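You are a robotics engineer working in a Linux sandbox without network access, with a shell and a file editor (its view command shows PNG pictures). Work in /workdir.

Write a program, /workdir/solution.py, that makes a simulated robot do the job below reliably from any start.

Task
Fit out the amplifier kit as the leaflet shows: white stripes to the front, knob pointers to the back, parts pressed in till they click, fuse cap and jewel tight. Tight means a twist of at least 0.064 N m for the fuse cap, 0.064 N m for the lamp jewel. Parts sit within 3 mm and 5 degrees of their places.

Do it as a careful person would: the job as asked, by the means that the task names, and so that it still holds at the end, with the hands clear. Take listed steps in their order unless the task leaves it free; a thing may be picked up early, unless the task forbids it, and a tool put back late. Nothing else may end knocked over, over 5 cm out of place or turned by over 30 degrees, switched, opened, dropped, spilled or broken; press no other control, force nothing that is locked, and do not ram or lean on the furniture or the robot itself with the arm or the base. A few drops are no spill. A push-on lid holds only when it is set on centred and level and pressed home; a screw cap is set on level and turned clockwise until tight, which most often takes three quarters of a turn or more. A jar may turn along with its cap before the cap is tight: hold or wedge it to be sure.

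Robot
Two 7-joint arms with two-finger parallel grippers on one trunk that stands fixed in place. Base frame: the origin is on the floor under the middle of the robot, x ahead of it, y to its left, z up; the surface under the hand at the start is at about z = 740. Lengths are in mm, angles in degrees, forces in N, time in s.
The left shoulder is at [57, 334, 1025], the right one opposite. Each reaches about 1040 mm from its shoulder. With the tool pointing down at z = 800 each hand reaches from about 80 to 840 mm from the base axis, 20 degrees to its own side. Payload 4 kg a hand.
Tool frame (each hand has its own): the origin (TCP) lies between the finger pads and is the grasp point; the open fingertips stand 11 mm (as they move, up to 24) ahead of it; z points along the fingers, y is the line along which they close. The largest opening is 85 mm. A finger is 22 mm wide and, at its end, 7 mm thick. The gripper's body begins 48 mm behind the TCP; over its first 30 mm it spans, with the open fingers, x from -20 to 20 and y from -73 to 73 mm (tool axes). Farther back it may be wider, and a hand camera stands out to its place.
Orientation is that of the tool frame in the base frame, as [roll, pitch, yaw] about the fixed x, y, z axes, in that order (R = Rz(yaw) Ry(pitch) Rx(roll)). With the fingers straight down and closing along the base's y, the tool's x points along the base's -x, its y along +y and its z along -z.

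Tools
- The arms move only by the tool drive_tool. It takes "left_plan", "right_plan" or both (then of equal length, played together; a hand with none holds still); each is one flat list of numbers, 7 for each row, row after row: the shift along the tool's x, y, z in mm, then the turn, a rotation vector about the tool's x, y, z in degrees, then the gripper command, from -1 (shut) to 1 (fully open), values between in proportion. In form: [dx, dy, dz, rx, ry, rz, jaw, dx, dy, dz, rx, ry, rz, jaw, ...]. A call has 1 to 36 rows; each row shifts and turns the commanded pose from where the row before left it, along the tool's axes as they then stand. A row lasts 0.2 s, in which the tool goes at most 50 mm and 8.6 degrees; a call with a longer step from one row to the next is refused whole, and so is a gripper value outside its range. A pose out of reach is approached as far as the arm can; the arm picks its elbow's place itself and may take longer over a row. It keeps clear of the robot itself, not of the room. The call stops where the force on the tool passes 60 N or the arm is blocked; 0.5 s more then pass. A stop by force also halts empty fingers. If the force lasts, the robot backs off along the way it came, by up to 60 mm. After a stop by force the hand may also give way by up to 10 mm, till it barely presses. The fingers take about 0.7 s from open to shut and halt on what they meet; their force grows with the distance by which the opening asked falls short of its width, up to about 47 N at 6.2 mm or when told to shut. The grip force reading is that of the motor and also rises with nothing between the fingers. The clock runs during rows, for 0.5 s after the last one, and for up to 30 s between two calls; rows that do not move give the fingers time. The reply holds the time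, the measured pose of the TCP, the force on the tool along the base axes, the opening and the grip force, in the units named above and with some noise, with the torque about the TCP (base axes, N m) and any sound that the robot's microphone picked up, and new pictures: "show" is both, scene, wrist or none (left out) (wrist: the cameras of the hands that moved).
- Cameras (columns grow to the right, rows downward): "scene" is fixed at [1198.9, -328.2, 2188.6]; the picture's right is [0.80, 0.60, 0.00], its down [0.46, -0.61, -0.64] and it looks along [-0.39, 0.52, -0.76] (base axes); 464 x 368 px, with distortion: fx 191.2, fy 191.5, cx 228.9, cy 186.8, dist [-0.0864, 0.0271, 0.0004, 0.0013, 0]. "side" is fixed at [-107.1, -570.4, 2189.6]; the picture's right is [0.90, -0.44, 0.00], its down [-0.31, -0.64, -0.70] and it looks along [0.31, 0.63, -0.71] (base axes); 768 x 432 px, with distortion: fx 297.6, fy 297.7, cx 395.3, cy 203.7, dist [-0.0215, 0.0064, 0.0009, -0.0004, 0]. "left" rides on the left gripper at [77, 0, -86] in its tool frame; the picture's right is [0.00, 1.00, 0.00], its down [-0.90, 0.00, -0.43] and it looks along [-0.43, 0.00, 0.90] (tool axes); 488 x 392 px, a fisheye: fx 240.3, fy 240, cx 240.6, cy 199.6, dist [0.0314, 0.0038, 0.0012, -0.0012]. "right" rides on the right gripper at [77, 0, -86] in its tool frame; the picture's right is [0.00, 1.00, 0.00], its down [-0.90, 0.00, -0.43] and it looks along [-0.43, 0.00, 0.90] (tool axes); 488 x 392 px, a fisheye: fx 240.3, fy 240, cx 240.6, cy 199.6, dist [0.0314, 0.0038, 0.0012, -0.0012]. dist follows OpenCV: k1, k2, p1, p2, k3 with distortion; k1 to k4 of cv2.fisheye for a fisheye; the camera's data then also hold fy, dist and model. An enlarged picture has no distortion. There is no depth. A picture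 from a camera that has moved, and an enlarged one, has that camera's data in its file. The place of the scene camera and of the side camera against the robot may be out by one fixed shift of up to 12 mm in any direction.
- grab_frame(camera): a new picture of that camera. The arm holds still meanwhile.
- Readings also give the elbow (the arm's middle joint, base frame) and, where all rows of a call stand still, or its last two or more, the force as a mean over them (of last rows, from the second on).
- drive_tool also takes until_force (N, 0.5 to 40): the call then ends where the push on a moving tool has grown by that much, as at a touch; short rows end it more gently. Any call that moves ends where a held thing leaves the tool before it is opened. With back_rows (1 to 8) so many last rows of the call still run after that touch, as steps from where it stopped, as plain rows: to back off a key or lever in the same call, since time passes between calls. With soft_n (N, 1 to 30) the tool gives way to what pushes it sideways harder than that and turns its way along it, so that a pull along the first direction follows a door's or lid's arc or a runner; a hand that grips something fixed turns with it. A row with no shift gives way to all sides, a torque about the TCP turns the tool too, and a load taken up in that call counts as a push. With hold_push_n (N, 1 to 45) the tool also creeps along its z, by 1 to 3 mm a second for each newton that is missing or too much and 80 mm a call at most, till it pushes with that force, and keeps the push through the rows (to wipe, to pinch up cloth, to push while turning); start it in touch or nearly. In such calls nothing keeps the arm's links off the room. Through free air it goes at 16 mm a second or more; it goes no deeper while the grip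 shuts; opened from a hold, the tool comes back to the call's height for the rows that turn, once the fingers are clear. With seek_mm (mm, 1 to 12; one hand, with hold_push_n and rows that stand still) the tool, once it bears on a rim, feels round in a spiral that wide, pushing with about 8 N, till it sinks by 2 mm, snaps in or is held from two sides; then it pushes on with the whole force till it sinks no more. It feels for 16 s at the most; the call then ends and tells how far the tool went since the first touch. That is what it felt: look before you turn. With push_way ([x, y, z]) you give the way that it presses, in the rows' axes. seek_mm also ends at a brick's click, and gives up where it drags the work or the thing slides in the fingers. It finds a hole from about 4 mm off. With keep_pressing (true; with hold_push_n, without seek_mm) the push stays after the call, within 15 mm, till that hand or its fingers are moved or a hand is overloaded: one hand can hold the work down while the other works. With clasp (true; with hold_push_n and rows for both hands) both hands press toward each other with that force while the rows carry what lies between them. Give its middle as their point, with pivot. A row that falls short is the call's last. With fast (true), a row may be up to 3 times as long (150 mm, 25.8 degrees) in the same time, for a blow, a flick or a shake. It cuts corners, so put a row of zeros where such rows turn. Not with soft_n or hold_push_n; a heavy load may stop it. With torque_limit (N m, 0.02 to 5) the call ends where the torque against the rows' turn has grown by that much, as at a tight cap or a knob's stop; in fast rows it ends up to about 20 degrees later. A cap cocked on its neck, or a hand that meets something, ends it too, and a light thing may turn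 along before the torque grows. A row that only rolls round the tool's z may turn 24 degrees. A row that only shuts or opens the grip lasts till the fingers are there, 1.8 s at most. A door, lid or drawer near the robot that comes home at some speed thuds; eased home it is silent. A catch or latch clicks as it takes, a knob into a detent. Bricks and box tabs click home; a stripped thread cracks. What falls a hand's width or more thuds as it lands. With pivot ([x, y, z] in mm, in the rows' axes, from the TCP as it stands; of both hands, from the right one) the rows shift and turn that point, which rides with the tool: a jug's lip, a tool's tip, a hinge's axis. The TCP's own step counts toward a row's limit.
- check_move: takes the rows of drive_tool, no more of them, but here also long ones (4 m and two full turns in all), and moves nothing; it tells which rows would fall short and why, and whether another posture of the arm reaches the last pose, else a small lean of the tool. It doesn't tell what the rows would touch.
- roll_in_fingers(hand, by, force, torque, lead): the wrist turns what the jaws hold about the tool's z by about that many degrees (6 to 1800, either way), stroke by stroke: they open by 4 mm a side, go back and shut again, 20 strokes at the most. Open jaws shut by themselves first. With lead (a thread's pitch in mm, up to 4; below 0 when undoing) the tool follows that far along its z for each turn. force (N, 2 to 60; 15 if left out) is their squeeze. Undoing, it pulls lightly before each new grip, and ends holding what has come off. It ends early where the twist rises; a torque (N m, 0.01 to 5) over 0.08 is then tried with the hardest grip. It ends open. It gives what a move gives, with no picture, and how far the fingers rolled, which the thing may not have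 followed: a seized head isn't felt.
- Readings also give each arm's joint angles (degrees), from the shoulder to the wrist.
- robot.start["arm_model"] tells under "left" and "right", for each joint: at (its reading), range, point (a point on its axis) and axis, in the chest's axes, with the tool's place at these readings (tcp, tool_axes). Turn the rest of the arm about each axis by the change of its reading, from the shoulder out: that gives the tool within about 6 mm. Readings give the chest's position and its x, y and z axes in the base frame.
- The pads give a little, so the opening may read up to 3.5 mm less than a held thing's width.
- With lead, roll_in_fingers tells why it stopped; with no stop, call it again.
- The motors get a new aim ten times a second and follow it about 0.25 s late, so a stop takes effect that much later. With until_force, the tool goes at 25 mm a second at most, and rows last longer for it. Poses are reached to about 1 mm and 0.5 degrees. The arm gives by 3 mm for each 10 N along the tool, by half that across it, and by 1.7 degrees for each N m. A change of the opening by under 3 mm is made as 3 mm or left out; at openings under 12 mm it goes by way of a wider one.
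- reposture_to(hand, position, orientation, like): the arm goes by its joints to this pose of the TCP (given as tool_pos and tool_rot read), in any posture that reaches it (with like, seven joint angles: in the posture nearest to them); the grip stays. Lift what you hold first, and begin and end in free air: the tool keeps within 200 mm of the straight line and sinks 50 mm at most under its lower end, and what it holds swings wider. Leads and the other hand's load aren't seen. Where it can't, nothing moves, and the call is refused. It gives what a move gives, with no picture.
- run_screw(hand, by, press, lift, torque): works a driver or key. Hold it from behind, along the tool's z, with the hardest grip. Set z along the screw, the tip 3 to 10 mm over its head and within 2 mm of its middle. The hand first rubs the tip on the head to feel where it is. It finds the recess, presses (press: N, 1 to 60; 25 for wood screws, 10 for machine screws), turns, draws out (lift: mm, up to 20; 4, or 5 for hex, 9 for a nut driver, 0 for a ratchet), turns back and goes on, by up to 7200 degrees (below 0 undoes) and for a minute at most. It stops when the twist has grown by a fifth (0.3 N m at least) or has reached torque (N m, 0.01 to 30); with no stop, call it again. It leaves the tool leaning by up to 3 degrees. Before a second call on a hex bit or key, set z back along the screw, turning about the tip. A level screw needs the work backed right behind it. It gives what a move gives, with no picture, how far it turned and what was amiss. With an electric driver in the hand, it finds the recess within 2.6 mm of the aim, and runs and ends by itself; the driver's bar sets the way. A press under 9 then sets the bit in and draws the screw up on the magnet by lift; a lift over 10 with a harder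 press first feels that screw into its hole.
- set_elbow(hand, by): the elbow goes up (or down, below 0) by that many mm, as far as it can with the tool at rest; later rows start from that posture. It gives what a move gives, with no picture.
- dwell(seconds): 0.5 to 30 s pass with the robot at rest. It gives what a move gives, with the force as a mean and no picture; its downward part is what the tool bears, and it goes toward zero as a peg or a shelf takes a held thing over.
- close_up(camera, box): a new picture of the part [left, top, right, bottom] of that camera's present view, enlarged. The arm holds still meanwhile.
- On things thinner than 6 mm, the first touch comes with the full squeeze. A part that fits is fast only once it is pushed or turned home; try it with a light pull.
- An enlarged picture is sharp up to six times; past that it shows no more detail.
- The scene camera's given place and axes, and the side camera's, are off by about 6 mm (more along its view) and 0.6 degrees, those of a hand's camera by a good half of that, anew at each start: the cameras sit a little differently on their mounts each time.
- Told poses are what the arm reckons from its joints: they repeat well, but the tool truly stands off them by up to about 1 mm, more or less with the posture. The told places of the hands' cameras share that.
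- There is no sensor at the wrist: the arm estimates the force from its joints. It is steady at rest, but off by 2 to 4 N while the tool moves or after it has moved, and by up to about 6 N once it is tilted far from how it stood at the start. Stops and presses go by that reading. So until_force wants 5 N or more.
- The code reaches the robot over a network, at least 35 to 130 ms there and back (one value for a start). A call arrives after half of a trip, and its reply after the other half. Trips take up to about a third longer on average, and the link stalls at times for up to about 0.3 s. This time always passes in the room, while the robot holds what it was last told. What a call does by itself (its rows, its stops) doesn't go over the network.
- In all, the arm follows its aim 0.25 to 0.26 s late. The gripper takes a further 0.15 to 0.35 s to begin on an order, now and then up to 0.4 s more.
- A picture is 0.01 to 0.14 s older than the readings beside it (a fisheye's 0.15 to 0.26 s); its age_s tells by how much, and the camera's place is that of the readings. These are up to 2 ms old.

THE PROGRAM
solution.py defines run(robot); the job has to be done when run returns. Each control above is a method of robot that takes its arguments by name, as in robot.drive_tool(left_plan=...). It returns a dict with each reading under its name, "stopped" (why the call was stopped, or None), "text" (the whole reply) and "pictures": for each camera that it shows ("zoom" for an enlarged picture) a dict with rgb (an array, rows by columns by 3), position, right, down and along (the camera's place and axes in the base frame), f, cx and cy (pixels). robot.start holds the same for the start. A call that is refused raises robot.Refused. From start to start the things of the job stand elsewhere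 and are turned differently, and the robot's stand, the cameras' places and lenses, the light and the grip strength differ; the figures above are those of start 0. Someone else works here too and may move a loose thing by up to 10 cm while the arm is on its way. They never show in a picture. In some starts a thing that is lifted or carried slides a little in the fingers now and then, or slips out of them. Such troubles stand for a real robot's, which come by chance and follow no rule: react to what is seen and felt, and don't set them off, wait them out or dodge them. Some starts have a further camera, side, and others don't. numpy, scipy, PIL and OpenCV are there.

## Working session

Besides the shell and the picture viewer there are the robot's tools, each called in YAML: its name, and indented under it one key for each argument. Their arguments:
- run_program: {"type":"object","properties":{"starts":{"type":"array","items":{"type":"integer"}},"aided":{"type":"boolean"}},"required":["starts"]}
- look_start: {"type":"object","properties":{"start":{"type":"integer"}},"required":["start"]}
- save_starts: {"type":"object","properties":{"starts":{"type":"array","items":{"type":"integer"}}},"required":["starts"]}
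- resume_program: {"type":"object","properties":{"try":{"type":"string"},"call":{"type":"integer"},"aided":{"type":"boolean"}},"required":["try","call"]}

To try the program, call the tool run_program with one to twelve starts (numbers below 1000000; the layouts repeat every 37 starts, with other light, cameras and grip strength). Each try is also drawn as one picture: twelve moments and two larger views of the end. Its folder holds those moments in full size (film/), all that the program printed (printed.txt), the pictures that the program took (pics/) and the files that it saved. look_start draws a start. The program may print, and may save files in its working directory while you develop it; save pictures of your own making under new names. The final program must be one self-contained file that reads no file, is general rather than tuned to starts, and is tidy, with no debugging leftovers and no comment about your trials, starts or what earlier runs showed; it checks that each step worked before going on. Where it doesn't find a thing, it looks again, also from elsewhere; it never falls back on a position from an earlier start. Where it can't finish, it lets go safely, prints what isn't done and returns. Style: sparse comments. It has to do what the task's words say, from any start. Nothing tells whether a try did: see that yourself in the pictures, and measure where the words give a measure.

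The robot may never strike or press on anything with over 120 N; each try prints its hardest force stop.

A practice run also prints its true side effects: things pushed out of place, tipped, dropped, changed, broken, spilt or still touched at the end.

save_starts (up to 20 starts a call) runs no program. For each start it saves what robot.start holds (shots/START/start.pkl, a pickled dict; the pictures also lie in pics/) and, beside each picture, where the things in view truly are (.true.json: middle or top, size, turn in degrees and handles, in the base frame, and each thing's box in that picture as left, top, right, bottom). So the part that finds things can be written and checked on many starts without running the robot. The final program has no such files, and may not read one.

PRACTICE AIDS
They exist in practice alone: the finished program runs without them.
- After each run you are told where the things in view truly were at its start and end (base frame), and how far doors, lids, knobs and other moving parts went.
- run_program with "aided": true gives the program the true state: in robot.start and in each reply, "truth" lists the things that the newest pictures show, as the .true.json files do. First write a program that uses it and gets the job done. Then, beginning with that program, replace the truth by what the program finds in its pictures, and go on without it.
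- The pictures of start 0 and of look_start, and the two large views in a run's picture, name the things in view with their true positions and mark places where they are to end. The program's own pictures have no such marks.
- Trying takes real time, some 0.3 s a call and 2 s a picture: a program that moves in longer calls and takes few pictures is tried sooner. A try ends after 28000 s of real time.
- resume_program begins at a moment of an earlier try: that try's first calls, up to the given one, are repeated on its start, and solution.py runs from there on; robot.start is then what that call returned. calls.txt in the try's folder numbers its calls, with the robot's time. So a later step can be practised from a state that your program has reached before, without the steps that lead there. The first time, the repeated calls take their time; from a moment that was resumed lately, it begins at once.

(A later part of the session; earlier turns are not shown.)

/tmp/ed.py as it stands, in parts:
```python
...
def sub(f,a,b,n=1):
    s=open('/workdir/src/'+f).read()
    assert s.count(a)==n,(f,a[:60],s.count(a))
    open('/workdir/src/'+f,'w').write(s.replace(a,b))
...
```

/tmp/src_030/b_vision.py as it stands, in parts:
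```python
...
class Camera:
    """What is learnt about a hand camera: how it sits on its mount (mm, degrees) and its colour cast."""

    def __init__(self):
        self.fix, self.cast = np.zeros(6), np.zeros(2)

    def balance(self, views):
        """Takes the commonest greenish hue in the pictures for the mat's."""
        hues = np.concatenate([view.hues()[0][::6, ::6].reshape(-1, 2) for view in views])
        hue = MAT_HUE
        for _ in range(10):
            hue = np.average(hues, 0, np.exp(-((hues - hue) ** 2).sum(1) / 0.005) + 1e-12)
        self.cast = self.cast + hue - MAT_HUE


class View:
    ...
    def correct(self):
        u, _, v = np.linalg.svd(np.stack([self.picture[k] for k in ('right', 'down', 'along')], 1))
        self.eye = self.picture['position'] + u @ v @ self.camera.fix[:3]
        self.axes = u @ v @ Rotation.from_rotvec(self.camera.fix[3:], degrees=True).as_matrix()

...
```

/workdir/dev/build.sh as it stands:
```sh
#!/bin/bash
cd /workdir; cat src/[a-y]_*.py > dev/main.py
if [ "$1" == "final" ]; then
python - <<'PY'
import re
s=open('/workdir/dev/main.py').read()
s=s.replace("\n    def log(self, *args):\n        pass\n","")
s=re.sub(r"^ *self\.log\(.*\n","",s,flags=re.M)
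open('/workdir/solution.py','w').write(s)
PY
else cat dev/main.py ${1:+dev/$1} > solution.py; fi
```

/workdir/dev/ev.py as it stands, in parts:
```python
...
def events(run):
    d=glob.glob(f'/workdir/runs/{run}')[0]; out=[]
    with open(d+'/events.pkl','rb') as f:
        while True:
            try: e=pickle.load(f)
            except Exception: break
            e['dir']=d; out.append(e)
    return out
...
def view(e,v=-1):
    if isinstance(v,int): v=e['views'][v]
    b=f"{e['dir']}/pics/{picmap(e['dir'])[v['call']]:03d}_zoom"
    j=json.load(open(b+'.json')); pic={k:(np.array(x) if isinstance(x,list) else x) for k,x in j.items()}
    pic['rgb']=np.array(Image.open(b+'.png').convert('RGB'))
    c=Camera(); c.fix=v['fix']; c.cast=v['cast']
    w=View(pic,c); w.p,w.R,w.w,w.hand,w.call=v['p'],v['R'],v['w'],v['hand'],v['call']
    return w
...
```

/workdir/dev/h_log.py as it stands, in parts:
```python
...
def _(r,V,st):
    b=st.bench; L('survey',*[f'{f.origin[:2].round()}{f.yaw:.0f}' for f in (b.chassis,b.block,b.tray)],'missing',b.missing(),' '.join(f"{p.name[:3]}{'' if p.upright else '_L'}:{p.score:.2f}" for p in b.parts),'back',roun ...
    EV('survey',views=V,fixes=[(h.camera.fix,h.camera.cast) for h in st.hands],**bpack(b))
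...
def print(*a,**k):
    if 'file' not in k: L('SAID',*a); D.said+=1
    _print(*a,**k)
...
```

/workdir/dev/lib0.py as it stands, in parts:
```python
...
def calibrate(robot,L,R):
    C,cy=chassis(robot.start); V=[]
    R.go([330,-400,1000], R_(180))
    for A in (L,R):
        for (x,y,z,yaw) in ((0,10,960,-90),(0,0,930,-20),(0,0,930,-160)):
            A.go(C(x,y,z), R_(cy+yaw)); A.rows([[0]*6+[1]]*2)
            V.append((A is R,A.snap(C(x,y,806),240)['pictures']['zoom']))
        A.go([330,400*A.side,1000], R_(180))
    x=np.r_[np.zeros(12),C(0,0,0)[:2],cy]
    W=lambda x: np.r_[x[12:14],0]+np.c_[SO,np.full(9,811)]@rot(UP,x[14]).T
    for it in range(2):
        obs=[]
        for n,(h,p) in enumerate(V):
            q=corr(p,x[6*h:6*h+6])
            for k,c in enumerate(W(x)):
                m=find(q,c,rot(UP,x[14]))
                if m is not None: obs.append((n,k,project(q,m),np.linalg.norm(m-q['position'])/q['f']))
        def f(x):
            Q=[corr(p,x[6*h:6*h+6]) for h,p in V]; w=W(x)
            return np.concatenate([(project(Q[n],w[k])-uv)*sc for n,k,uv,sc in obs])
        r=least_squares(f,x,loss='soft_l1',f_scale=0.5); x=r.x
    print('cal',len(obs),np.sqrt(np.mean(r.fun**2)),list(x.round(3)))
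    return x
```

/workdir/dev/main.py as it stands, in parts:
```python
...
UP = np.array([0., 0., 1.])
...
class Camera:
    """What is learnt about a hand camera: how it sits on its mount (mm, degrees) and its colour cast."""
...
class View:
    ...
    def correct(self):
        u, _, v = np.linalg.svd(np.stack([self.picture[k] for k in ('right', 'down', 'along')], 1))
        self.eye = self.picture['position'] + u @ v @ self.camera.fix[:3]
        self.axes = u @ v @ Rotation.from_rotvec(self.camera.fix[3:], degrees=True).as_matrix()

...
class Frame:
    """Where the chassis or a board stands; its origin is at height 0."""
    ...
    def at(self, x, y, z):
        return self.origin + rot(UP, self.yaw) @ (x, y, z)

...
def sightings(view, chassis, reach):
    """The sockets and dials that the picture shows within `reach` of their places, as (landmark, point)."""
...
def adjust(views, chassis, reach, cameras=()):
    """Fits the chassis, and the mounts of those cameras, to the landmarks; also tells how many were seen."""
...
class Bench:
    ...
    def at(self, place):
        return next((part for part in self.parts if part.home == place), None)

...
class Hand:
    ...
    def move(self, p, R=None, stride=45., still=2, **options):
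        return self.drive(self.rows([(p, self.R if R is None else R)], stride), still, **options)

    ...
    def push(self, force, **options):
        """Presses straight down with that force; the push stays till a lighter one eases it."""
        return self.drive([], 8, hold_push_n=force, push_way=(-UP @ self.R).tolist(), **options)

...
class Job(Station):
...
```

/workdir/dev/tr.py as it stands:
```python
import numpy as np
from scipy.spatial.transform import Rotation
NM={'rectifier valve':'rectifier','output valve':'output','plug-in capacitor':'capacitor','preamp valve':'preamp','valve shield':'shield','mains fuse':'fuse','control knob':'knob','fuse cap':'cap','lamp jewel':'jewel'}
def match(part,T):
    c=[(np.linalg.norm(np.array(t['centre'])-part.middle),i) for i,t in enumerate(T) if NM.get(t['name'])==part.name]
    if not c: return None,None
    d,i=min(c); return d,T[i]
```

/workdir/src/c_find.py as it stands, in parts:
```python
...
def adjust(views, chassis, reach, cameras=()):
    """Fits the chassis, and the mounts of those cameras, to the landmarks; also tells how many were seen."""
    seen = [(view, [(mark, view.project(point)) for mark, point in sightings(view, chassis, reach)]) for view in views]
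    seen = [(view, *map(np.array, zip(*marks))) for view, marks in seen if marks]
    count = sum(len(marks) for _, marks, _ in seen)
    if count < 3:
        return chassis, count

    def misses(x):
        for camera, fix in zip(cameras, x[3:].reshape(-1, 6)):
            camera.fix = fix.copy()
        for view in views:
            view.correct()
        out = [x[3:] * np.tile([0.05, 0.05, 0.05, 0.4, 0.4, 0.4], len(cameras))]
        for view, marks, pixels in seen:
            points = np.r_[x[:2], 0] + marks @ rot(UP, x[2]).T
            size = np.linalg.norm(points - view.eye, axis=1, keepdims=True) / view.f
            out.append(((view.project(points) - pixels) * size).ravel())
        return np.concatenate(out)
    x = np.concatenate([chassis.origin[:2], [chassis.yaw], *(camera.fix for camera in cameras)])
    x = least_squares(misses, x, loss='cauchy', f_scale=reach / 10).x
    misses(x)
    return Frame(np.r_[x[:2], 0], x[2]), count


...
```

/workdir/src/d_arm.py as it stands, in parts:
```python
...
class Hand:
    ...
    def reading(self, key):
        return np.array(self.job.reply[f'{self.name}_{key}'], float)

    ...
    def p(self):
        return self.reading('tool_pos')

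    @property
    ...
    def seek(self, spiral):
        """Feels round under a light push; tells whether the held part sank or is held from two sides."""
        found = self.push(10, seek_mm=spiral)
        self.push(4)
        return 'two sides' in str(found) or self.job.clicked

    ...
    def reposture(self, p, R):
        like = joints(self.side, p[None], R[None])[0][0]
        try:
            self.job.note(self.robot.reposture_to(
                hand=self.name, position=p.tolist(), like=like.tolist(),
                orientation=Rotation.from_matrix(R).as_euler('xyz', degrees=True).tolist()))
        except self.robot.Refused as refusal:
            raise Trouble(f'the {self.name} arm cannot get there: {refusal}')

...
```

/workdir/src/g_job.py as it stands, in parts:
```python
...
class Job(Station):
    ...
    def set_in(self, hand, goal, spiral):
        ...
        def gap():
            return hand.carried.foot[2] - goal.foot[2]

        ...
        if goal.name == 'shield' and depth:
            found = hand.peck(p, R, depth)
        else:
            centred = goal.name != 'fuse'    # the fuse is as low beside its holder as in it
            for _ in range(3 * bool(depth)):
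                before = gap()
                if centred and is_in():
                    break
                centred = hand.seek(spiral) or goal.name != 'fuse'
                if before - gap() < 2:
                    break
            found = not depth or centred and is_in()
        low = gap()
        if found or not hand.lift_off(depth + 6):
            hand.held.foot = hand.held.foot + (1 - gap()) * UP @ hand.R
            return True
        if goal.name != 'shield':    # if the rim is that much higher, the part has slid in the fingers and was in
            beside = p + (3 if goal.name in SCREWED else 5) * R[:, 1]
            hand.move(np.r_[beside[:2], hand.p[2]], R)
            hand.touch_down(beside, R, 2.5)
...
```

```bash
cd /workdir; cat /tmp/ed.py; cat > /tmp/e1.py <<'EOF'
import sys; sys.path.insert(0,'/tmp')
from ed import *
sub('b_vision.py','''    """What is learnt about a hand camera: how it sits on its mount (mm, degrees) and its colour cast."""

    def __init__(self):
        self.fix, self.cast = np.zeros(6), np.zeros(2)
''','''    """What is learnt about a hand camera."""

    def __init__(self):
        self.fix = np.zeros(6)       # how it sits on its mount, in mm and degrees
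        self.offset = np.zeros(3)    # how far its arm stands off the told poses
        self.cast = np.zeros(2)      # its colour cast
''')
sub('b_vision.py',"self.eye = self.picture['position'] + u @ v","self.eye = self.picture['position'] + self.camera.offset + u @ v")
sub('c_find.py','''"""Fits the chassis, and the mounts of those cameras, to the landmarks; also tells how many were seen."""''','''"""Fits the chassis, and those cameras and their arms, to the landmarks; also tells how many were seen."""''')
sub('c_find.py','''        for camera, fix in zip(cameras, x[3:].reshape(-1, 6)):
            camera.fix = fix.copy()
''','''        for camera, values in zip(cameras, x[3:].reshape(-1, 8)):
            camera.fix, camera.offset = values[:6].copy(), np.r_[values[6:], 0]
''')
sub('c_find.py',"np.tile([0.05, 0.05, 0.05, 0.4, 0.4, 0.4], len(cameras))","np.tile([0.05, 0.05, 0.05, 0.4, 0.4, 0.4, 0.15, 0.15], len(cameras))")
sub('c_find.py',"*(camera.fix for camera in cameras)])","*(np.r_[c.fix, c.offset[:2]] for c in cameras)])")
sub('c_find.py',"loss='cauchy'","loss='soft_l1'")
sub('d_arm.py',"        return self.reading('tool_pos')\n","        return self.reading('tool_pos') + self.camera.offset\n")
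sub('d_arm.py',"position=p.tolist(), like","position=(p - self.camera.offset).tolist(), like")
sub('g_job.py','''                centred = hand.seek(spiral) or goal.name != 'fuse'
                if before - gap() < 2:
                    break
''','''                hemmed_in = hand.seek(spiral)
                if before - gap() < 2:
                    centred = centred or hemmed_in
                    break
''')
EOF
python /tmp/e1.py; cat dev/h_resume.py; grep -n "fix" dev/h_log.py | cut -c1-200
```

```text
import re,sys
def sub(f,a,b,n=1):
    s=open('/workdir/src/'+f).read()
    assert s.count(a)==n,(f,a[:60],s.count(a))
    open('/workdir/src/'+f,'w').write(s.replace(a,b))
def between(f,a,b,new):
    s=open('/workdir/src/'+f).read()
    assert s.count(a)==1,(f,a,s.count(a))
    i=s.index(a); j=s.index(b,i+1)
    open('/workdir/src/'+f,'w').write(s[:i]+new+s[j:])

def restore(job, run, call):
    """Restores the job from the last snapshot at or before that call."""
    evs=[]
    with open(f'/workdir/runs/{run}/events.pkl','rb') as f:
        while True:
            try: evs.append(pickle.load(f))
            except Exception: break
    s=[e for e in evs if e['kind']=='survey'][0]
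    for h,(fix,cast) in zip(job.hands,s['fixes']): h.camera.fix,h.camera.cast=fix,cast
    e=[e for e in evs if e['kind']=='state' and e['call']<=call][-1]; b=job.bench
    b.chassis,b.block,b.tray,b.stand=[f and Frame(*f) for f in e['frames']]; b.back=e['back']; b.parts=[Part(*p) for p in e['parts']]
    for h,m in zip(job.hands,e['misses']): h.misses=m
    job.astray=e['astray']; D.calls=call+3
    EV('survey',views=[],fixes=s['fixes'],**bpack(b))
def resume(run_name, call, places=None):
    global run, PLACES
    Job.survey=lambda job: restore(job,run_name,call)
    if places:
        due=Job.is_due
        Job.is_due=lambda job,place: places(place) and due(job,place)
    inner=run
    class Start:
        def __init__(s,r):
            s.r=r; s.start=dict(r.dwell(seconds=0.5)); s.start['pictures']={n: r.grab_frame(camera=n)['pictures'][n] for n in ('left','right')}
        def __getattr__(s,n): return getattr(s.r,n)
    run=lambda robot: inner(Start(robot))
47:    v=_shoot(self,box); D.views.append(dict(call=D.calls,hand=self.index,fix=self.camera.fix.copy(),cast=self.camera.cast.copy(),p=self.p,R=self.R,w=self.width)); return v
64:    EV('survey',views=V,fixes=[(h.camera.fix,h.camera.cast) for h in st.hands],**bpack(b))
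```

```bash
cd /workdir; python - <<'EOF'
import re
s=open('dev/h_log.py').read()
s=s.replace("fix=self.camera.fix.copy(),","fix=np.r_[self.camera.fix,self.camera.offset],").replace("fixes=[(h.camera.fix,h.camera.cast) for h in st.hands]","fixes=[(np.r_[h.camera.fix,h.camera.offset],h.camera.cast) for h in st.hands]")
s=s.replace("'back',round(b.back),","'back',round(b.back),'off',st.hands[0].camera.offset[:2].round(1),")
open('dev/h_log.py','w').write(s)
s=open('dev/h_resume.py').read()
s=s.replace("h.camera.fix,h.camera.cast=fix,cast","h.camera.fix,h.camera.offset,h.camera.cast=fix[:6],np.r_[fix,0,0,0][6:9],cast")
open('dev/h_resume.py','w').write(s)
s=open('dev/ev.py').read()
s=s.replace("c.fix=v['fix'];","c.fix=v['fix'][:6]; c.offset=np.r_[v['fix'],0,0,0][6:9];")
open('dev/ev.py','w').write(s)
EOF
cat > dev/x_c.py <<'EOF'
def run(robot):
    class S:
        def __init__(s,r):
            s.r=r; s.start=dict(r.dwell(seconds=0.5)); s.start['pictures']={n: r.grab_frame(camera=n)['pictures'][n] for n in ('left','right')}
        def __getattr__(s,n): return getattr(s.r,n)
    job=Job(S(robot)); h=job.hands[1]; h.opening=0; p0=h.p
    for k in range(4):
        t=job.reply['t']; r=h.push(10,seek_mm=3); print(k,(h.p-p0).round(1),round(job.reply['t']-t),r); h.push(4)
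        h.move(p0+UP*0.5)
EOF
dev/build.sh x_c.py; sed -n '645,652p' runs/038_start66/calls.txt | cut -c1-150
```

```text
645 1193.1 s drive_tool
646 1194.9 s drive_tool
647 1202.2 s drive_tool
648 1204.4 s drive_tool
649 1205.8 s drive_tool
650 1207.1 s drive_tool
651 1207.6 s check_move
652 1215.1 s drive_tool
```

resume_program:
  try: "038_start66"
  call: 648
  aided: true

```text
start 66: the program ran to its end; ended at 1279 s after 15 calls; force stops 0; side effects: va fuse is still touched; picture: runs/039_start66/film.png
truly, at the start (base frame, mm): amplifier chassis middle [527.0, -26.0, 799.0], turned -92.0 degrees; mains fuse middle [553.0, -287.0, 762.0], turned -90.0 degrees; output valve middle [679.0, 373.0, 795.0], turned -68.0 degrees; output valve middle [683.0, 241.0, 795.0], turned -123.0 degrees; rectifier valve middle [681.0, 307.0, 797.0], turned -38.0 degrees; plug-in capacitor middle [613.0, 371.0, 782.0], turned -103.0 degrees; plug-in capacitor middle [617.0, 239.0, 782.0], turned -58.0 degrees; preamp valve middle [615.0, 305.0, 781.0], turned -138.0 degrees; preamp valve middle [488.0, 377.0, 754.0], turned -14.0 degrees; preamp valve middle [549.0, 303.0, 781.0], turned -48.0 degrees; preamp valve middle [551.0, 237.0, 781.0], turned -113.0 degrees; valve shield middle [691.0, -293.0, 786.0], turned -17.0 degrees; valve shield middle [685.0, -353.0, 786.0], turned -90.0 degrees; valve shield middle [685.0, -419.0, 786.0], turned -90.0 degrees; valve shield middle [619.0, -419.0, 786.0], turned -90.0 degrees; control knob middle [621.0, -283.0, 755.0], turned -65.0 degrees
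truly, at the end (base frame, mm): amplifier chassis middle [527.0, -26.0, 799.0], turned -92.0 degrees; mains fuse middle [458.0, 148.0, 812.0], turned 123.0 degrees; output valve middle [591.0, -28.0, 847.0], turned -91.0 degrees; output valve middle [589.0, -99.0, 847.0], turned -91.0 degrees; rectifier valve middle [593.0, 44.0, 850.0], turned -91.0 degrees; plug-in capacitor middle [515.0, -185.0, 835.0], turned -92.0 degrees; plug-in capacitor middle [524.0, 134.0, 835.0], turned -92.0 degrees; preamp valve middle [524.0, 4.0, 834.0], turned -91.0 degrees; preamp valve middle [521.0, -116.0, 834.0], turned -93.0 degrees; preamp valve middle [526.0, 64.0, 834.0], turned -91.0 degrees; preamp valve middle [523.0, -56.0, 834.0], turned -92.0 degrees; valve shield middle [524.0, 4.0, 836.0], turned 173.0 degrees; valve shield middle [521.0, -116.0, 836.0], turned 122.0 degrees; valve shield middle [523.0, -56.0, 836.0], turned 91.0 degrees; valve shield middle [526.0, 64.0, 836.0], turned 88.0 degrees; control knob middle [621.0, -283.0, 755.0], turned -65.0 degrees
0 [-3.6  1.  -0.3] 17 None
1 [-3.6 -3.4 -0.4] 17 None
2 [-0.4  8.5 -0.4] 9 None
3 [ 2.8  4.1 -0.6] 17 None
```

```bash
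cd /workdir; dev/build.sh h_log.py; cd dev; cat > t46.py <<'EOF'
from ev import *
from multiprocessing import Pool
NM={'rectifier valve':'rectifier','output valve':'output','plug-in capacitor':'capacitor','preamp valve':'preamp','valve shield':'shield','mains fuse':'fuse','control knob':'knob'}
def one(run):
    E=events(run); S=[e for e in E if e['kind']=='survey'][0]
    ch=Frame(*S['frames'][0]); ch.origin=ch.origin+(2,-2,0); cams=[Camera(),Camera()]; V=[view(S,v) for v in S['views']]
    V=V[:22]
    for w in V: w.camera=cams[w.hand]; w.correct()
    for h in (0,1): cams[h].cast=S['fixes'][h][1]
    for reach in (8,3): ch,n=adjust(V,ch,reach,cams)
    ch0=Frame(*S['frames'][0]); old,new=[],[]; fe=[]
    for e in E:
        if e['kind']=='aim' and e['views']:
            w=view(e); s=sightings(w,ch0,5)
            if s: old.append(np.linalg.norm(np.mean([p-ch0.at(*k) for k,p in s],0)))
            w.camera=cams[w.hand]; w.correct(); s=sightings(w,ch,5)
            if s: new.append(np.linalg.norm(np.mean([p-ch.at(*k) for k,p in s],0)))
    return f"{run} off {cams[0].offset[:2].round(1)} {cams[1].offset[:2].round(1)} old mean {np.mean(old):.1f} max {np.max(old):.1f} | new mean {np.mean(new):.1f} max {np.max(new):.1f}"
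runs=sorted(p.split('/')[-1] for r in sys.argv[1:] for p in glob.glob(f'/workdir/runs/{r}_start*'))
with Pool(3) as P:
    for l in P.imap(one,runs): print(l)
EOF
python t46.py 035 037 038
```

```text
035_start1 off [0.5 0.4] [-0.5 -0.4] old mean 1.0 max 1.7 | new mean 0.3 max 0.7
035_start13 off [ 0.1 -0.7] [-0.1  0.7] old mean 1.7 max 2.9 | new mean 0.2 max 0.5
035_start14 off [-0.3  0.2] [ 0.3 -0.2] old mean 1.3 max 2.8 | new mean 1.1 max 2.5
035_start19 off [-0.2 -0.2] [0.2 0.2] old mean 0.5 max 1.4 | new mean 0.4 max 0.8
035_start2 off [ 0.  -0.4] [-0.   0.4] old mean 0.7 max 2.3 | new mean 0.4 max 1.1
035_start20 off [ 0.1 -0.2] [-0.1  0.2] old mean 0.5 max 2.1 | new mean 0.6 max 2.1
035_start5 off [-0.5  0.2] [ 0.5 -0.2] old mean 1.6 max 2.5 | new mean 0.4 max 1.0
035_start9 off [ 0.  -0.8] [-0.   0.8] old mean 1.5 max 3.4 | new mean 0.4 max 1.3
037_start10 off [-0.4  0.2] [ 0.4 -0.2] old mean 0.5 max 1.1 | new mean 0.3 max 0.5
037_start11 off [-0.7 -0.3] [0.7 0.3] old mean 1.6 max 3.2 | new mean 0.4 max 0.9
037_start12 off [ 0.2 -0.6] [-0.2  0.6] old mean 1.0 max 3.1 | new mean 0.3 max 1.9
037_start16 off [-0.2  0.2] [ 0.2 -0.2] old mean 0.4 max 0.9 | new mean 0.3 max 0.7
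037_start17 off [0.2 0.3] [-0.2 -0.3] old mean 0.5 max 1.0 | new mean 0.3 max 0.8
037_start3 off [-0.3  0.1] [ 0.3 -0.1] old mean 0.4 max 0.8 | new mean 0.2 max 0.5
037_start5 off [-0.6  0.3] [ 0.6 -0.3] old mean 1.4 max 2.8 | new mean 0.3 max 0.8
037_start8 off [-0.4 -0.6] [0.4 0.6] old mean 0.8 max 1.9 | new mean 0.3 max 0.9
038_start58 off [ 0.4 -0. ] [-0.4  0. ] old mean 1.1 max 2.1 | new mean 0.5 max 1.0
038_start61 off [0.3 0.8] [-0.3 -0.8] old mean 1.5 max 2.8 | new mean 0.3 max 0.6
038_start63 off [-0.4 -0.1] [0.4 0.1] old mean 0.5 max 1.1 | new mean 0.3 max 0.8
038_start64 off [0.  0.5] [-0.  -0.5] old mean 0.9 max 2.0 | new mean 0.3 max 1.0
038_start65 off [-0.6  0.6] [ 0.6 -0.6] old mean 1.0 max 2.0 | new mean 0.4 max 0.8
038_start66 off [-0.2  0.5] [ 0.2 -0.5] old mean 1.3 max 2.6 | new mean 0.3 max 0.5
038_start69 off [0.7 0.6] [-0.7 -0.6] old mean 2.0 max 3.7 | new mean 0.3 max 0.7
038_start70 off [ 0.2 -0.4] [-0.2  0.4] old mean 0.6 max 1.1 | new mean 0.3 max 0.6
```

```bash
cd /workdir; dev/build.sh h_log.py
```

```text
(no output)
```

run_program:
  starts: [71,73,74,78,80,92,97,67]
  aided: true

```text
start 71: the program ran to its end; ended at 1274 s after 777 calls; force stops 0; side effects: none; picture: runs/040_start71/film.png
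truly, at the start (base frame, mm): amplifier chassis middle [527.0, 51.0, 799.0], turned 174.0 degrees; mains fuse middle [578.0, -249.0, 762.0], turned -96.0 degrees; output valve middle [685.0, 361.0, 795.0], turned -77.0 degrees; output valve middle [668.0, 230.0, 795.0], turned -132.0 degrees; rectifier valve middle [676.0, 296.0, 797.0], turned -47.0 degrees; plug-in capacitor middle [619.0, 370.0, 782.0], turned -112.0 degrees; plug-in capacitor middle [602.0, 239.0, 782.0], turned -67.0 degrees; preamp valve middle [611.0, 304.0, 781.0], turned -147.0 degrees; preamp valve middle [554.0, 378.0, 781.0], turned -87.0 degrees; preamp valve middle [545.0, 313.0, 781.0], turned -57.0 degrees; preamp valve middle [537.0, 247.0, 781.0], turned -122.0 degrees; valve shield middle [709.0, -262.0, 786.0], turned -96.0 degrees; valve shield middle [702.0, -328.0, 786.0], turned -96.0 degrees; valve shield middle [696.0, -393.0, 786.0], turned -96.0 degrees; valve shield middle [630.0, -387.0, 786.0], turned -96.0 degrees; control knob middle [646.0, -252.0, 755.0], turned -71.0 degrees
truly, at the end (base frame, mm): amplifier chassis middle [527.0, 51.0, 799.0], turned 174.0 degrees; mains fuse middle [696.0, 103.0, 812.0], turned 157.0 degrees; output valve middle [448.0, -5.0, 847.0], turned 173.0 degrees; output valve middle [520.0, -12.0, 847.0], turned 174.0 degrees; rectifier valve middle [591.0, -20.0, 850.0], turned 173.0 degrees; plug-in capacitor middle [368.0, 77.0, 835.0], turned 174.0 degrees; plug-in capacitor middle [686.0, 42.0, 835.0], turned 173.0 degrees; preamp valve middle [557.0, 52.0, 834.0], turned 174.0 degrees; preamp valve middle [497.0, 58.0, 834.0], turned 174.0 degrees; preamp valve middle [616.0, 45.0, 834.0], turned 172.0 degrees; preamp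 valve middle [438.0, 65.0, 834.0], turned 174.0 degrees; valve shield middle [557.0, 52.0, 836.0], turned -12.0 degrees; valve shield middle [616.0, 45.0, 836.0], turned 34.0 degrees; valve shield middle [438.0, 65.0, 836.0], turned -12.0 degrees; valve shield middle [497.0, 58.0, 836.0], turned -12.0 degrees; control knob middle [444.0, 127.0, 807.0], turned 173.0 degrees

start 73: the program ran to its end; ended at 1595 s after 878 calls; force stops 0; side effects: none; picture: runs/040_start73/film.png
truly, at the start (base frame, mm): amplifier chassis middle [533.0, -3.0, 799.0], turned -90.0 degrees; output valve middle [694.0, 436.0, 758.0], turned -97.0 degrees; output valve middle [676.0, 249.0, 795.0], turned -125.0 degrees; rectifier valve middle [676.0, 315.0, 797.0], turned -40.0 degrees; plug-in capacitor middle [610.0, 381.0, 782.0], turned -105.0 degrees; plug-in capacitor middle [610.0, 249.0, 782.0], turned -60.0 degrees; preamp valve middle [610.0, 315.0, 781.0], turned -140.0 degrees; preamp valve middle [544.0, 381.0, 781.0], turned -80.0 degrees; preamp valve middle [544.0, 315.0, 781.0], turned -50.0 degrees; preamp valve middle [544.0, 249.0, 781.0], turned -115.0 degrees; valve shield middle [669.0, -264.0, 786.0], turned -91.0 degrees; valve shield middle [667.0, -330.0, 786.0], turned -91.0 degrees; valve shield middle [665.0, -396.0, 786.0], turned -91.0 degrees; valve shield middle [599.0, -394.0, 786.0], turned -91.0 degrees; control knob middle [605.0, -258.0, 755.0], turned -66.0 degrees; control knob middle [614.0, -300.0, 755.0], turned -131.0 degrees
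truly, at the end (base frame, mm): amplifier chassis middle [533.0, -3.0, 799.0], turned -90.0 degrees; output valve middle [596.0, -75.0, 847.0], turned -91.0 degrees; output valve middle [597.0, -3.0, 847.0], turned -91.0 degrees; rectifier valve middle [597.0, 69.0, 850.0], turned -91.0 degrees; plug-in capacitor middle [523.0, -163.0, 835.0], turned -90.0 degrees; plug-in capacitor middle [526.0, 157.0, 835.0], turned -91.0 degrees; preamp valve middle [528.0, -33.0, 834.0], turned -90.0 degrees; preamp valve middle [529.0, 27.0, 834.0], turned -91.0 degrees; preamp valve middle [529.0, 87.0, 834.0], turned -91.0 degrees; preamp valve middle [528.0, -93.0, 834.0], turned -91.0 degrees; valve shield middle [529.0, 27.0, 836.0], turned 89.0 degrees; valve shield middle [529.0, 87.0, 836.0], turned 129.0 degrees; valve shield middle [528.0, -93.0, 836.0], turned 95.0 degrees; valve shield middle [528.0, -33.0, 836.0], turned 94.0 degrees; control knob middle [466.0, -92.0, 807.0], turned -92.0 degrees; control knob middle [467.0, 28.0, 807.0], turned -91.0 degrees
shield: the right hand was stopped: stopped in row 6 (right hand): the held thing left the tool; the commanded pose is now the measured one
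fuse: it is not where it was

start 74: the program ran to its end; ended at 1606 s after 874 calls; force stops 0; side effects: none; picture: runs/040_start74/film.png
truly, at the start (base frame, mm): amplifier chassis middle [559.0, 22.0, 799.0], turned -90.0 degrees; output valve middle [708.0, 417.0, 795.0], turned -66.0 degrees; output valve middle [717.0, 286.0, 795.0], turned -121.0 degrees; rectifier valve middle [713.0, 352.0, 797.0], turned -36.0 degrees; plug-in capacitor middle [660.0, 479.0, 777.0], turned 90.0 degrees; plug-in capacitor middle [652.0, 281.0, 782.0], turned -56.0 degrees; preamp valve middle [647.0, 347.0, 781.0], turned -136.0 degrees; preamp valve middle [568.0, 530.0, 754.0], turned -110.0 degrees; preamp valve middle [581.0, 342.0, 781.0], turned -46.0 degrees; preamp valve middle [586.0, 276.0, 781.0], turned -111.0 degrees; valve shield middle [714.0, -234.0, 786.0], turned -89.0 degrees; valve shield middle [715.0, -300.0, 786.0], turned -89.0 degrees; valve shield middle [716.0, -366.0, 786.0], turned -89.0 degrees; valve shield middle [650.0, -366.0, 786.0], turned -89.0 degrees; control knob middle [650.0, -230.0, 755.0], turned -64.0 degrees; control knob middle [660.0, -272.0, 755.0], turned -129.0 degrees
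truly, at the end (base frame, mm): amplifier chassis middle [559.0, 22.0, 799.0], turned -90.0 degrees; output valve middle [623.0, 22.0, 847.0], turned -92.0 degrees; output valve middle [623.0, -50.0, 847.0], turned -90.0 degrees; rectifier valve middle [624.0, 94.0, 850.0], turned -91.0 degrees; plug-in capacitor middle [550.0, -138.0, 835.0], turned -90.0 degrees; plug-in capacitor middle [552.0, 182.0, 835.0], turned -91.0 degrees; preamp valve middle [556.0, 112.0, 834.0], turned -91.0 degrees; preamp valve middle [554.0, -68.0, 834.0], turned -92.0 degrees; preamp valve middle [555.0, 52.0, 834.0], turned -91.0 degrees; preamp valve middle [555.0, -8.0, 834.0], turned -91.0 degrees; valve shield middle [555.0, -8.0, 836.0], turned 92.0 degrees; valve shield middle [556.0, 112.0, 836.0], turned 132.0 degrees; valve shield middle [554.0, -68.0, 836.0], turned 92.0 degrees; valve shield middle [555.0, 52.0, 836.0], turned 91.0 degrees; control knob middle [492.0, -67.0, 807.0], turned -92.0 degrees; control knob middle [493.0, -7.0, 807.0], turned -90.0 degrees

start 78: the program ran to its end; ended at 1743 s after 949 calls; force stops 0; side effects: none; picture: runs/040_start78/film.png
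truly, at the start (base frame, mm): amplifier chassis middle [513.0, -77.0, 799.0], turned -93.0 degrees; mains fuse middle [532.0, -338.0, 762.0], turned -91.0 degrees; output valve middle [676.0, 331.0, 795.0], turned -70.0 degrees; output valve middle [716.0, 123.0, 758.0], turned -81.0 degrees; rectifier valve middle [676.0, 265.0, 797.0], turned -40.0 degrees; plug-in capacitor middle [610.0, 331.0, 782.0], turned -105.0 degrees; plug-in capacitor middle [543.0, 198.0, 782.0], turned -25.0 degrees; preamp valve middle [610.0, 265.0, 781.0], turned -140.0 degrees; preamp valve middle [544.0, 331.0, 781.0], turned -80.0 degrees; preamp valve middle [544.0, 265.0, 781.0], turned -50.0 degrees; preamp valve middle [484.0, 368.0, 754.0], turned 166.0 degrees; valve shield middle [722.0, -298.0, 758.0], turned -85.0 degrees; valve shield middle [663.0, -405.0, 786.0], turned -91.0 degrees; valve shield middle [662.0, -471.0, 786.0], turned -91.0 degrees; valve shield middle [596.0, -471.0, 786.0], turned -91.0 degrees; control knob middle [600.0, -335.0, 755.0], turned -66.0 degrees
truly, at the end (base frame, mm): amplifier chassis middle [513.0, -77.0, 799.0], turned -93.0 degrees; mains fuse middle [452.0, 88.0, 812.0], turned 174.0 degrees; output valve middle [577.0, -80.0, 847.0], turned -92.0 degrees; output valve middle [573.0, -152.0, 847.0], turned -94.0 degrees; rectifier valve middle [581.0, -9.0, 850.0], turned -93.0 degrees; plug-in capacitor middle [496.0, -236.0, 835.0], turned -93.0 degrees; plug-in capacitor middle [513.0, 83.0, 835.0], turned -93.0 degrees; preamp valve middle [507.0, -107.0, 834.0], turned -93.0 degrees; preamp valve middle [510.0, -47.0, 834.0], turned -93.0 degrees; preamp valve middle [514.0, 13.0, 834.0], turned -93.0 degrees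; preamp valve middle [504.0, -167.0, 834.0], turned -94.0 degrees; valve shield middle [504.0, -167.0, 836.0], turned 59.0 degrees; valve shield middle [510.0, -47.0, 836.0], turned 88.0 degrees; valve shield middle [507.0, -107.0, 836.0], turned 91.0 degrees; valve shield middle [514.0, 13.0, 836.0], turned 86.0 degrees; control knob middle [442.0, -163.0, 807.0], turned -94.0 degrees

start 80: the program ran to its end; ended at 1682 s after 944 calls; force stops 0; side effects: none; picture: runs/040_start80/film.png
truly, at the start (base frame, mm): amplifier chassis middle [551.0, -118.0, 799.0], turned 79.0 degrees; output valve middle [730.0, 321.0, 758.0], turned 5.0 degrees; output valve middle [676.0, 149.0, 795.0], turned -125.0 degrees; rectifier valve middle [676.0, 215.0, 797.0], turned -40.0 degrees; plug-in capacitor middle [610.0, 281.0, 782.0], turned -105.0 degrees; plug-in capacitor middle [610.0, 149.0, 782.0], turned -60.0 degrees; preamp valve middle [610.0, 215.0, 781.0], turned -140.0 degrees; preamp valve middle [544.0, 281.0, 781.0], turned -80.0 degrees; preamp valve middle [493.0, 253.0, 754.0], turned -4.0 degrees; preamp valve middle [544.0, 149.0, 781.0], turned -115.0 degrees; valve shield middle [674.0, -392.0, 786.0], turned -93.0 degrees; valve shield middle [670.0, -458.0, 786.0], turned -93.0 degrees; valve shield middle [667.0, -524.0, 786.0], turned -93.0 degrees; valve shield middle [601.0, -521.0, 786.0], turned -93.0 degrees; control knob middle [610.0, -385.0, 755.0], turned -68.0 degrees; control knob middle [618.0, -427.0, 755.0], turned -133.0 degrees
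truly, at the end (base frame, mm): amplifier chassis middle [551.0, -118.0, 799.0], turned 79.0 degrees; output valve middle [501.0, -35.0, 847.0], turned 79.0 degrees; output valve middle [488.0, -106.0, 847.0], turned 77.0 degrees; rectifier valve middle [475.0, -177.0, 850.0], turned 79.0 degrees; plug-in capacitor middle [589.0, 38.0, 835.0], turned 78.0 degrees; plug-in capacitor middle [529.0, -276.0, 835.0], turned 79.0 degrees; preamp valve middle [560.0, -89.0, 834.0], turned 80.0 degrees; preamp valve middle [549.0, -148.0, 834.0], turned 82.0 degrees; preamp valve middle [572.0, -30.0, 834.0], turned 80.0 degrees; preamp valve middle [538.0, -207.0, 834.0], turned 80.0 degrees; valve shield middle [560.0, -89.0, 836.0], turned -104.0 degrees; valve shield middle [549.0, -148.0, 836.0], turned -99.0 degrees; valve shield middle [572.0, -30.0, 836.0], turned -103.0 degrees; valve shield middle [538.0, -207.0, 836.0], turned -103.0 degrees; control knob middle [633.0, -42.0, 807.0], turned 81.0 degrees; control knob middle [610.0, -159.0, 807.0], turned 80.0 degrees
output: it is not where it was

start 92: the program ran to its end; ended at 1640 s after 943 calls; force stops 0; side effects: none; picture: runs/040_start92/film.png
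truly, at the start (base frame, mm): amplifier chassis middle [579.0, 146.0, 799.0], turned 173.0 degrees; mains fuse middle [589.0, -189.0, 762.0], turned -84.0 degrees; output valve middle [726.0, 481.0, 795.0], turned -70.0 degrees; output valve middle [726.0, 349.0, 795.0], turned -125.0 degrees; rectifier valve middle [726.0, 415.0, 797.0], turned -40.0 degrees; plug-in capacitor middle [660.0, 481.0, 782.0], turned -105.0 degrees; plug-in capacitor middle [660.0, 349.0, 782.0], turned -60.0 degrees; preamp valve middle [540.0, 351.0, 754.0], turned -10.0 degrees; preamp valve middle [539.0, 490.0, 754.0], turned -6.0 degrees; preamp valve middle [594.0, 415.0, 781.0], turned -50.0 degrees; preamp valve middle [594.0, 349.0, 781.0], turned -115.0 degrees; valve shield middle [720.0, -175.0, 786.0], turned -84.0 degrees; valve shield middle [727.0, -241.0, 786.0], turned -84.0 degrees; valve shield middle [743.0, -315.0, 786.0], turned -4.0 degrees; valve shield middle [668.0, -313.0, 786.0], turned -84.0 degrees; control knob middle [656.0, -178.0, 755.0], turned -59.0 degrees
truly, at the end (base frame, mm): amplifier chassis middle [579.0, 146.0, 799.0], turned 173.0 degrees; mains fuse middle [748.0, 196.0, 812.0], turned 169.0 degrees; output valve middle [500.0, 91.0, 847.0], turned 172.0 degrees; output valve middle [571.0, 82.0, 847.0], turned 173.0 degrees; rectifier valve middle [643.0, 74.0, 850.0], turned 173.0 degrees; plug-in capacitor middle [421.0, 173.0, 835.0], turned 174.0 degrees; plug-in capacitor middle [739.0, 135.0, 835.0], turned 174.0 degrees; preamp valve middle [550.0, 153.0, 834.0], turned 175.0 degrees; preamp valve middle [490.0, 160.0, 834.0], turned 174.0 degrees; preamp valve middle [669.0, 139.0, 834.0], turned 175.0 degrees; preamp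 valve middle [609.0, 146.0, 834.0], turned 173.0 degrees; valve shield middle [609.0, 146.0, 836.0], turned 0.0 degrees; valve shield middle [669.0, 139.0, 836.0], turned -2.0 degrees; valve shield middle [550.0, 153.0, 836.0], turned 79.0 degrees; valve shield middle [490.0, 160.0, 836.0], turned -9.0 degrees; control knob middle [497.0, 222.0, 807.0], turned 171.0 degrees

start 97: the program ran to its end; ended at 1969 s after 1125 calls; force stops 0; side effects: none; picture: runs/040_start97/film.png
truly, at the start (base frame, mm): amplifier chassis middle [631.0, 149.0, 799.0], turned -2.0 degrees; mains fuse middle [662.0, -199.0, 762.0], turned -89.0 degrees; output valve middle [751.0, 495.0, 795.0], turned -63.0 degrees; output valve middle [814.0, 282.0, 758.0], turned -134.0 degrees; rectifier valve middle [759.0, 429.0, 797.0], turned -33.0 degrees; plug-in capacitor middle [686.0, 486.0, 782.0], turned -98.0 degrees; plug-in capacitor middle [702.0, 355.0, 782.0], turned -53.0 degrees; preamp valve middle [694.0, 421.0, 781.0], turned -133.0 degrees; preamp valve middle [620.0, 478.0, 781.0], turned -73.0 degrees; preamp valve middle [629.0, 412.0, 781.0], turned -43.0 degrees; preamp valve middle [637.0, 347.0, 781.0], turned -108.0 degrees; valve shield middle [803.0, -188.0, 786.0], turned 11.0 degrees; valve shield middle [796.0, -261.0, 786.0], turned -89.0 degrees; valve shield middle [797.0, -327.0, 786.0], turned -89.0 degrees; valve shield middle [731.0, -329.0, 786.0], turned -89.0 degrees; control knob middle [730.0, -193.0, 755.0], turned -64.0 degrees
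truly, at the end (base frame, mm): amplifier chassis middle [631.0, 149.0, 799.0], turned -2.0 degrees; mains fuse middle [467.0, 86.0, 812.0], turned 24.0 degrees; output valve middle [634.0, 213.0, 847.0], turned -3.0 degrees; output valve middle [706.0, 210.0, 847.0], turned -3.0 degrees; rectifier valve middle [562.0, 216.0, 850.0], turned -2.0 degrees; plug-in capacitor middle [791.0, 135.0, 835.0], turned -2.0 degrees; plug-in capacitor middle [471.0, 148.0, 835.0], turned -3.0 degrees; preamp valve middle [541.0, 149.0, 834.0], turned -3.0 degrees; preamp valve middle [661.0, 144.0, 834.0], turned -3.0 degrees; preamp valve middle [601.0, 147.0, 834.0], turned -3.0 degrees; preamp valve middle [721.0, 142.0, 834.0], turned -2.0 degrees; valve shield middle [721.0, 142.0, 836.0], turned -12.0 degrees; valve shield middle [661.0, 144.0, 836.0], turned -95.0 degrees; valve shield middle [601.0, 147.0, 836.0], turned -75.0 degrees; valve shield middle [541.0, 149.0, 836.0], turned -60.0 degrees; control knob middle [719.0, 80.0, 807.0], turned -2.0 degrees
fuse: it does not go in
cap: it is not where it was

start 67: the program ran to its end; ended at 1337 s after 798 calls; force stops 0; side effects: none; picture: runs/040_start67/film.png
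truly, at the start (base frame, mm): amplifier chassis middle [514.0, -9.0, 799.0], turned -93.0 degrees; output valve middle [662.0, 389.0, 795.0], turned -68.0 degrees; output valve middle [666.0, 257.0, 795.0], turned -123.0 degrees; rectifier valve middle [664.0, 323.0, 797.0], turned -38.0 degrees; plug-in capacitor middle [596.0, 386.0, 782.0], turned -103.0 degrees; plug-in capacitor middle [600.0, 255.0, 782.0], turned -58.0 degrees; preamp valve middle [598.0, 320.0, 781.0], turned -138.0 degrees; preamp valve middle [530.0, 384.0, 781.0], turned -78.0 degrees; preamp valve middle [532.0, 318.0, 781.0], turned -48.0 degrees; preamp valve middle [534.0, 252.0, 781.0], turned -113.0 degrees; valve shield middle [704.0, -279.0, 786.0], turned -94.0 degrees; valve shield middle [698.0, -345.0, 786.0], turned -94.0 degrees; valve shield middle [693.0, -411.0, 786.0], turned -94.0 degrees; valve shield middle [627.0, -406.0, 786.0], turned -94.0 degrees; control knob middle [640.0, -270.0, 755.0], turned -69.0 degrees; control knob middle [647.0, -313.0, 755.0], turned -134.0 degrees
truly, at the end (base frame, mm): amplifier chassis middle [514.0, -9.0, 799.0], turned -93.0 degrees; output valve middle [578.0, -12.0, 847.0], turned -94.0 degrees; output valve middle [574.0, -84.0, 847.0], turned -91.0 degrees; rectifier valve middle [581.0, 60.0, 850.0], turned -93.0 degrees; plug-in capacitor middle [499.0, -168.0, 835.0], turned -93.0 degrees; plug-in capacitor middle [513.0, 151.0, 835.0], turned -93.0 degrees; preamp valve middle [514.0, 81.0, 834.0], turned -93.0 degrees; preamp valve middle [511.0, 21.0, 834.0], turned -93.0 degrees; preamp valve middle [508.0, -39.0, 834.0], turned -93.0 degrees; preamp valve middle [506.0, -99.0, 834.0], turned -92.0 degrees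; valve shield middle [508.0, -39.0, 836.0], turned 88.0 degrees; valve shield middle [514.0, 81.0, 836.0], turned 124.0 degrees; valve shield middle [506.0, -99.0, 836.0], turned 91.0 degrees; valve shield middle [511.0, 21.0, 836.0], turned 89.0 degrees; control knob middle [444.0, -96.0, 807.0], turned -91.0 degrees; control knob middle [446.0, -36.0, 807.0], turned -93.0 degrees
```

```bash
cd /workdir/dev; python t42.py fuse 040 | cut -c1-130; python t42.py cap 040 | cut -c1-130 | sed 's/err None//'; python t42.py jewel 040 | cut -c1-130 | sed 's/err None//'; for s in 71 73 74 78 80 92 97 67; do for n in cap jewel; do echo -n "$s $n: "; grep "stroke $n" ../runs/040_start$s/log.txt | tail -4 | awk '{printf "%s ", $NF} END {print " | last at", $5, "sweep", $6, "tilt", $7}'; done; grep -E "RESEAT|SHAKEN|!!!!" ../runs/040_start$s/log.txt; done
```

```text
040_67 ('R', '36') T off(tool) [0.  1.7] aim [-0.2 -0.1] err [-0.1  0.5 -0. ]  s3:0mm/7sY
040_71 ('L', '36') T off(tool) [ 1.4 -0.7] aim [0.2 0.1] err [-0.1  0.4 -0.1]  s3:15mm/3sY s3:16mm/19sn
040_73 ('R', '36') T off(tool) [-0.1 -0.8] aim [-0.5 -0.4] err [-0.8 -1.   0.4]  s3:-0mm/8sY
040_74 ('R', '36') T off(tool) [-2.4 -0.5] aim [-0.2  0.1] err [-1.5 -0.7  0.6]  s3:16mm/6sY s3:16mm/11sY
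040_78 ('R', '36') T off(tool) [ 0.  -0.3] aim [ 0.1 -0.5] err [-0.1 -0.5 -0.2]  s3:0mm/7sY
040_80 ('R', '32') T off(tool) [-1.2  0.3] aim [0.1 0.1] err [-0.9 -0.7  0.7]  s3:16mm/12sY s3:16mm/10sY
040_92 ('L', '36') T off(tool) [-0.1 -0.7] aim [0.3 0. ] err [ 0.9  0.3 -0.8]  s3:0mm/8sY
040_97 ('R', '36') F off(tool) [0.2 5.2] aim [ 0.2 -1. ] err [ 0.1  0.3 -0.6]  s3:16mm/4sY s3:16mm/19sn
040_97 ('R', '36') F off(tool) [0.6 4.8] aim [ 0.  -0.5] err [ 0.3 -0.3 -1.8]  s3:16mm/7sY s3:17mm/19sn
040_97 ('R', '36') F off(tool) [0.2 4.8] aim [ 0.2 -0.1] err [-0.3  0.5 -0.8]  s3:16mm/12sY s3:17mm/19sn
040_97 ('L', '20') T off(tool) [0.5 0.5] aim [-0.5  0. ] err [-0.6  0.3 -0.6]  s3:0mm/8sY
040_67 ('R', '0') T off(tool) [2.  0.8] aim [-0.2 -0. ]   s3:13mm/6sY
040_71 ('R', '-16') T off(tool) [ 0.9 -0.4] aim [0.2 0.1]  
040_73 ('R', '0') T off(tool) [ 1.2 -0.4] aim [-0.4 -0.2]   s3:13mm/18sY
040_74 ('R', '0') T off(tool) [-1.2 -0.5] aim [-0.1 -0.2]   s3:13mm/5sY
040_78 ('R', '0') F off(tool) [0.5 3.8] aim [ 0.2 -0.3]   s3:0mm/17sn
040_78 ('R', '0') T off(tool) [1.6 0.3] aim [ 0.1 -0.3]   s6:13mm/6sY
040_80 ('R', '0') T off(tool) [ 0.3 -0.1] aim [ 0.4 -0. ]   s3:13mm/3sY
040_92 ('L', '-20') T off(tool) [ 0.5 -0.1] aim [ 0.  -0.2]   s3:13mm/12sY
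040_97 ('L', '0') T off(tool) [0.9 0.4] aim [-0.2 -0.2]   s3:13mm/15sY
040_67 ('R', '-20') T off(tool) [0.7 0.8] aim [-0.1 -0.1]   s3:4mm/17sn
040_71 ('R', '-20') T off(tool) [1.3 0.2] aim [-0.1 -0.1]  
040_73 ('R', '-20') T off(tool) [ 1.9 -0.5] aim [-0.2 -0.2]   s3:5mm/10sY
040_74 ('R', '24') T off(tool) [-1.3 -0.7] aim [-0.3  0.2]  
040_78 ('R', '-20') T off(tool) [ 2.8 -0.5] aim [-0.4  0.1]   s3:5mm/10sY
040_80 ('R', '36') T off(tool) [0.1 0.3] aim [ 0.3 -0.3]  
040_92 ('R', '-20') T off(tool) [0.3 0.1] aim [-0.1 -0.1]  
040_97 ('R', '32') T off(tool) [3.8 0.2] aim [-2.3  0.6]   s3:5mm/6sY
71 cap: 0.04 0.35 0.42 0.43  | last at 1260.0 sweep 90.0 tilt 0.0
71 jewel: -0.0 0.34 0.3 0.29  | last at 1260.0 sweep 90.0 tilt 0.0
73 cap: 0.12 0.27 0.44 0.52  | last at 1200.0 sweep 120.0 tilt -8.0
73 jewel: -0.01 0.19 0.3 0.26  | last at 1170.0 sweep 90.0 tilt 0.0
74 cap: 0.1 0.4 0.43 0.46  | last at 1320.0 sweep 120.0 tilt -8.0
74 jewel: -0.07 0.33 0.34 0.38  | last at 1170.0 sweep 90.0 tilt 0.0
 166  319.0 RESEAT ('output', 72, 64) True
78 cap: 0.12 0.26 0.39 0.4  | last at 1320.0 sweep 120.0 tilt -4.0
78 jewel: -0.1 0.18 0.33 0.21  | last at 1170.0 sweep 90.0 tilt 0.0
 162  313.8 RESEAT ('output', 0, 64) True
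 188  361.1 SHAKEN [('output', 0, 64), ('rectifier', -72, 64)]
 191  363.8 RESEAT ('rectifier', -72, 64) False
80 cap: -0.02 0.37 0.41 0.45  | last at 1320.0 sweep 120.0 tilt 8.0
80 jewel: 0.05 0.25 0.31 0.29  | last at 1170.0 sweep 90.0 tilt 0.0
92 cap: 0.11 0.3 0.43 0.46  | last at 1260.0 sweep 90.0 tilt 0.0
92 jewel: -0.04 0.15 0.32 0.38  | last at 1170.0 sweep 90.0 tilt 0.0
 914 1598.8 RESEAT ('knob', 90, -66) True
97 cap: 0.07 0.33 0.43 0.43  | last at 1440.0 sweep 120.0 tilt 4.0
97 jewel: 0.06 0.32 0.45 0.37  | last at 1080.0 sweep 45.0 tilt -36.0
67 cap: 0.05 0.26 0.44 0.41  | last at 1200.0 sweep 120.0 tilt -4.0
67 jewel: 0.1 0.35 0.28 0.33  | last at 1260.0 sweep 90.0 tilt 0.0
 152  248.9 RESEAT ('output', 72, 64) True
```

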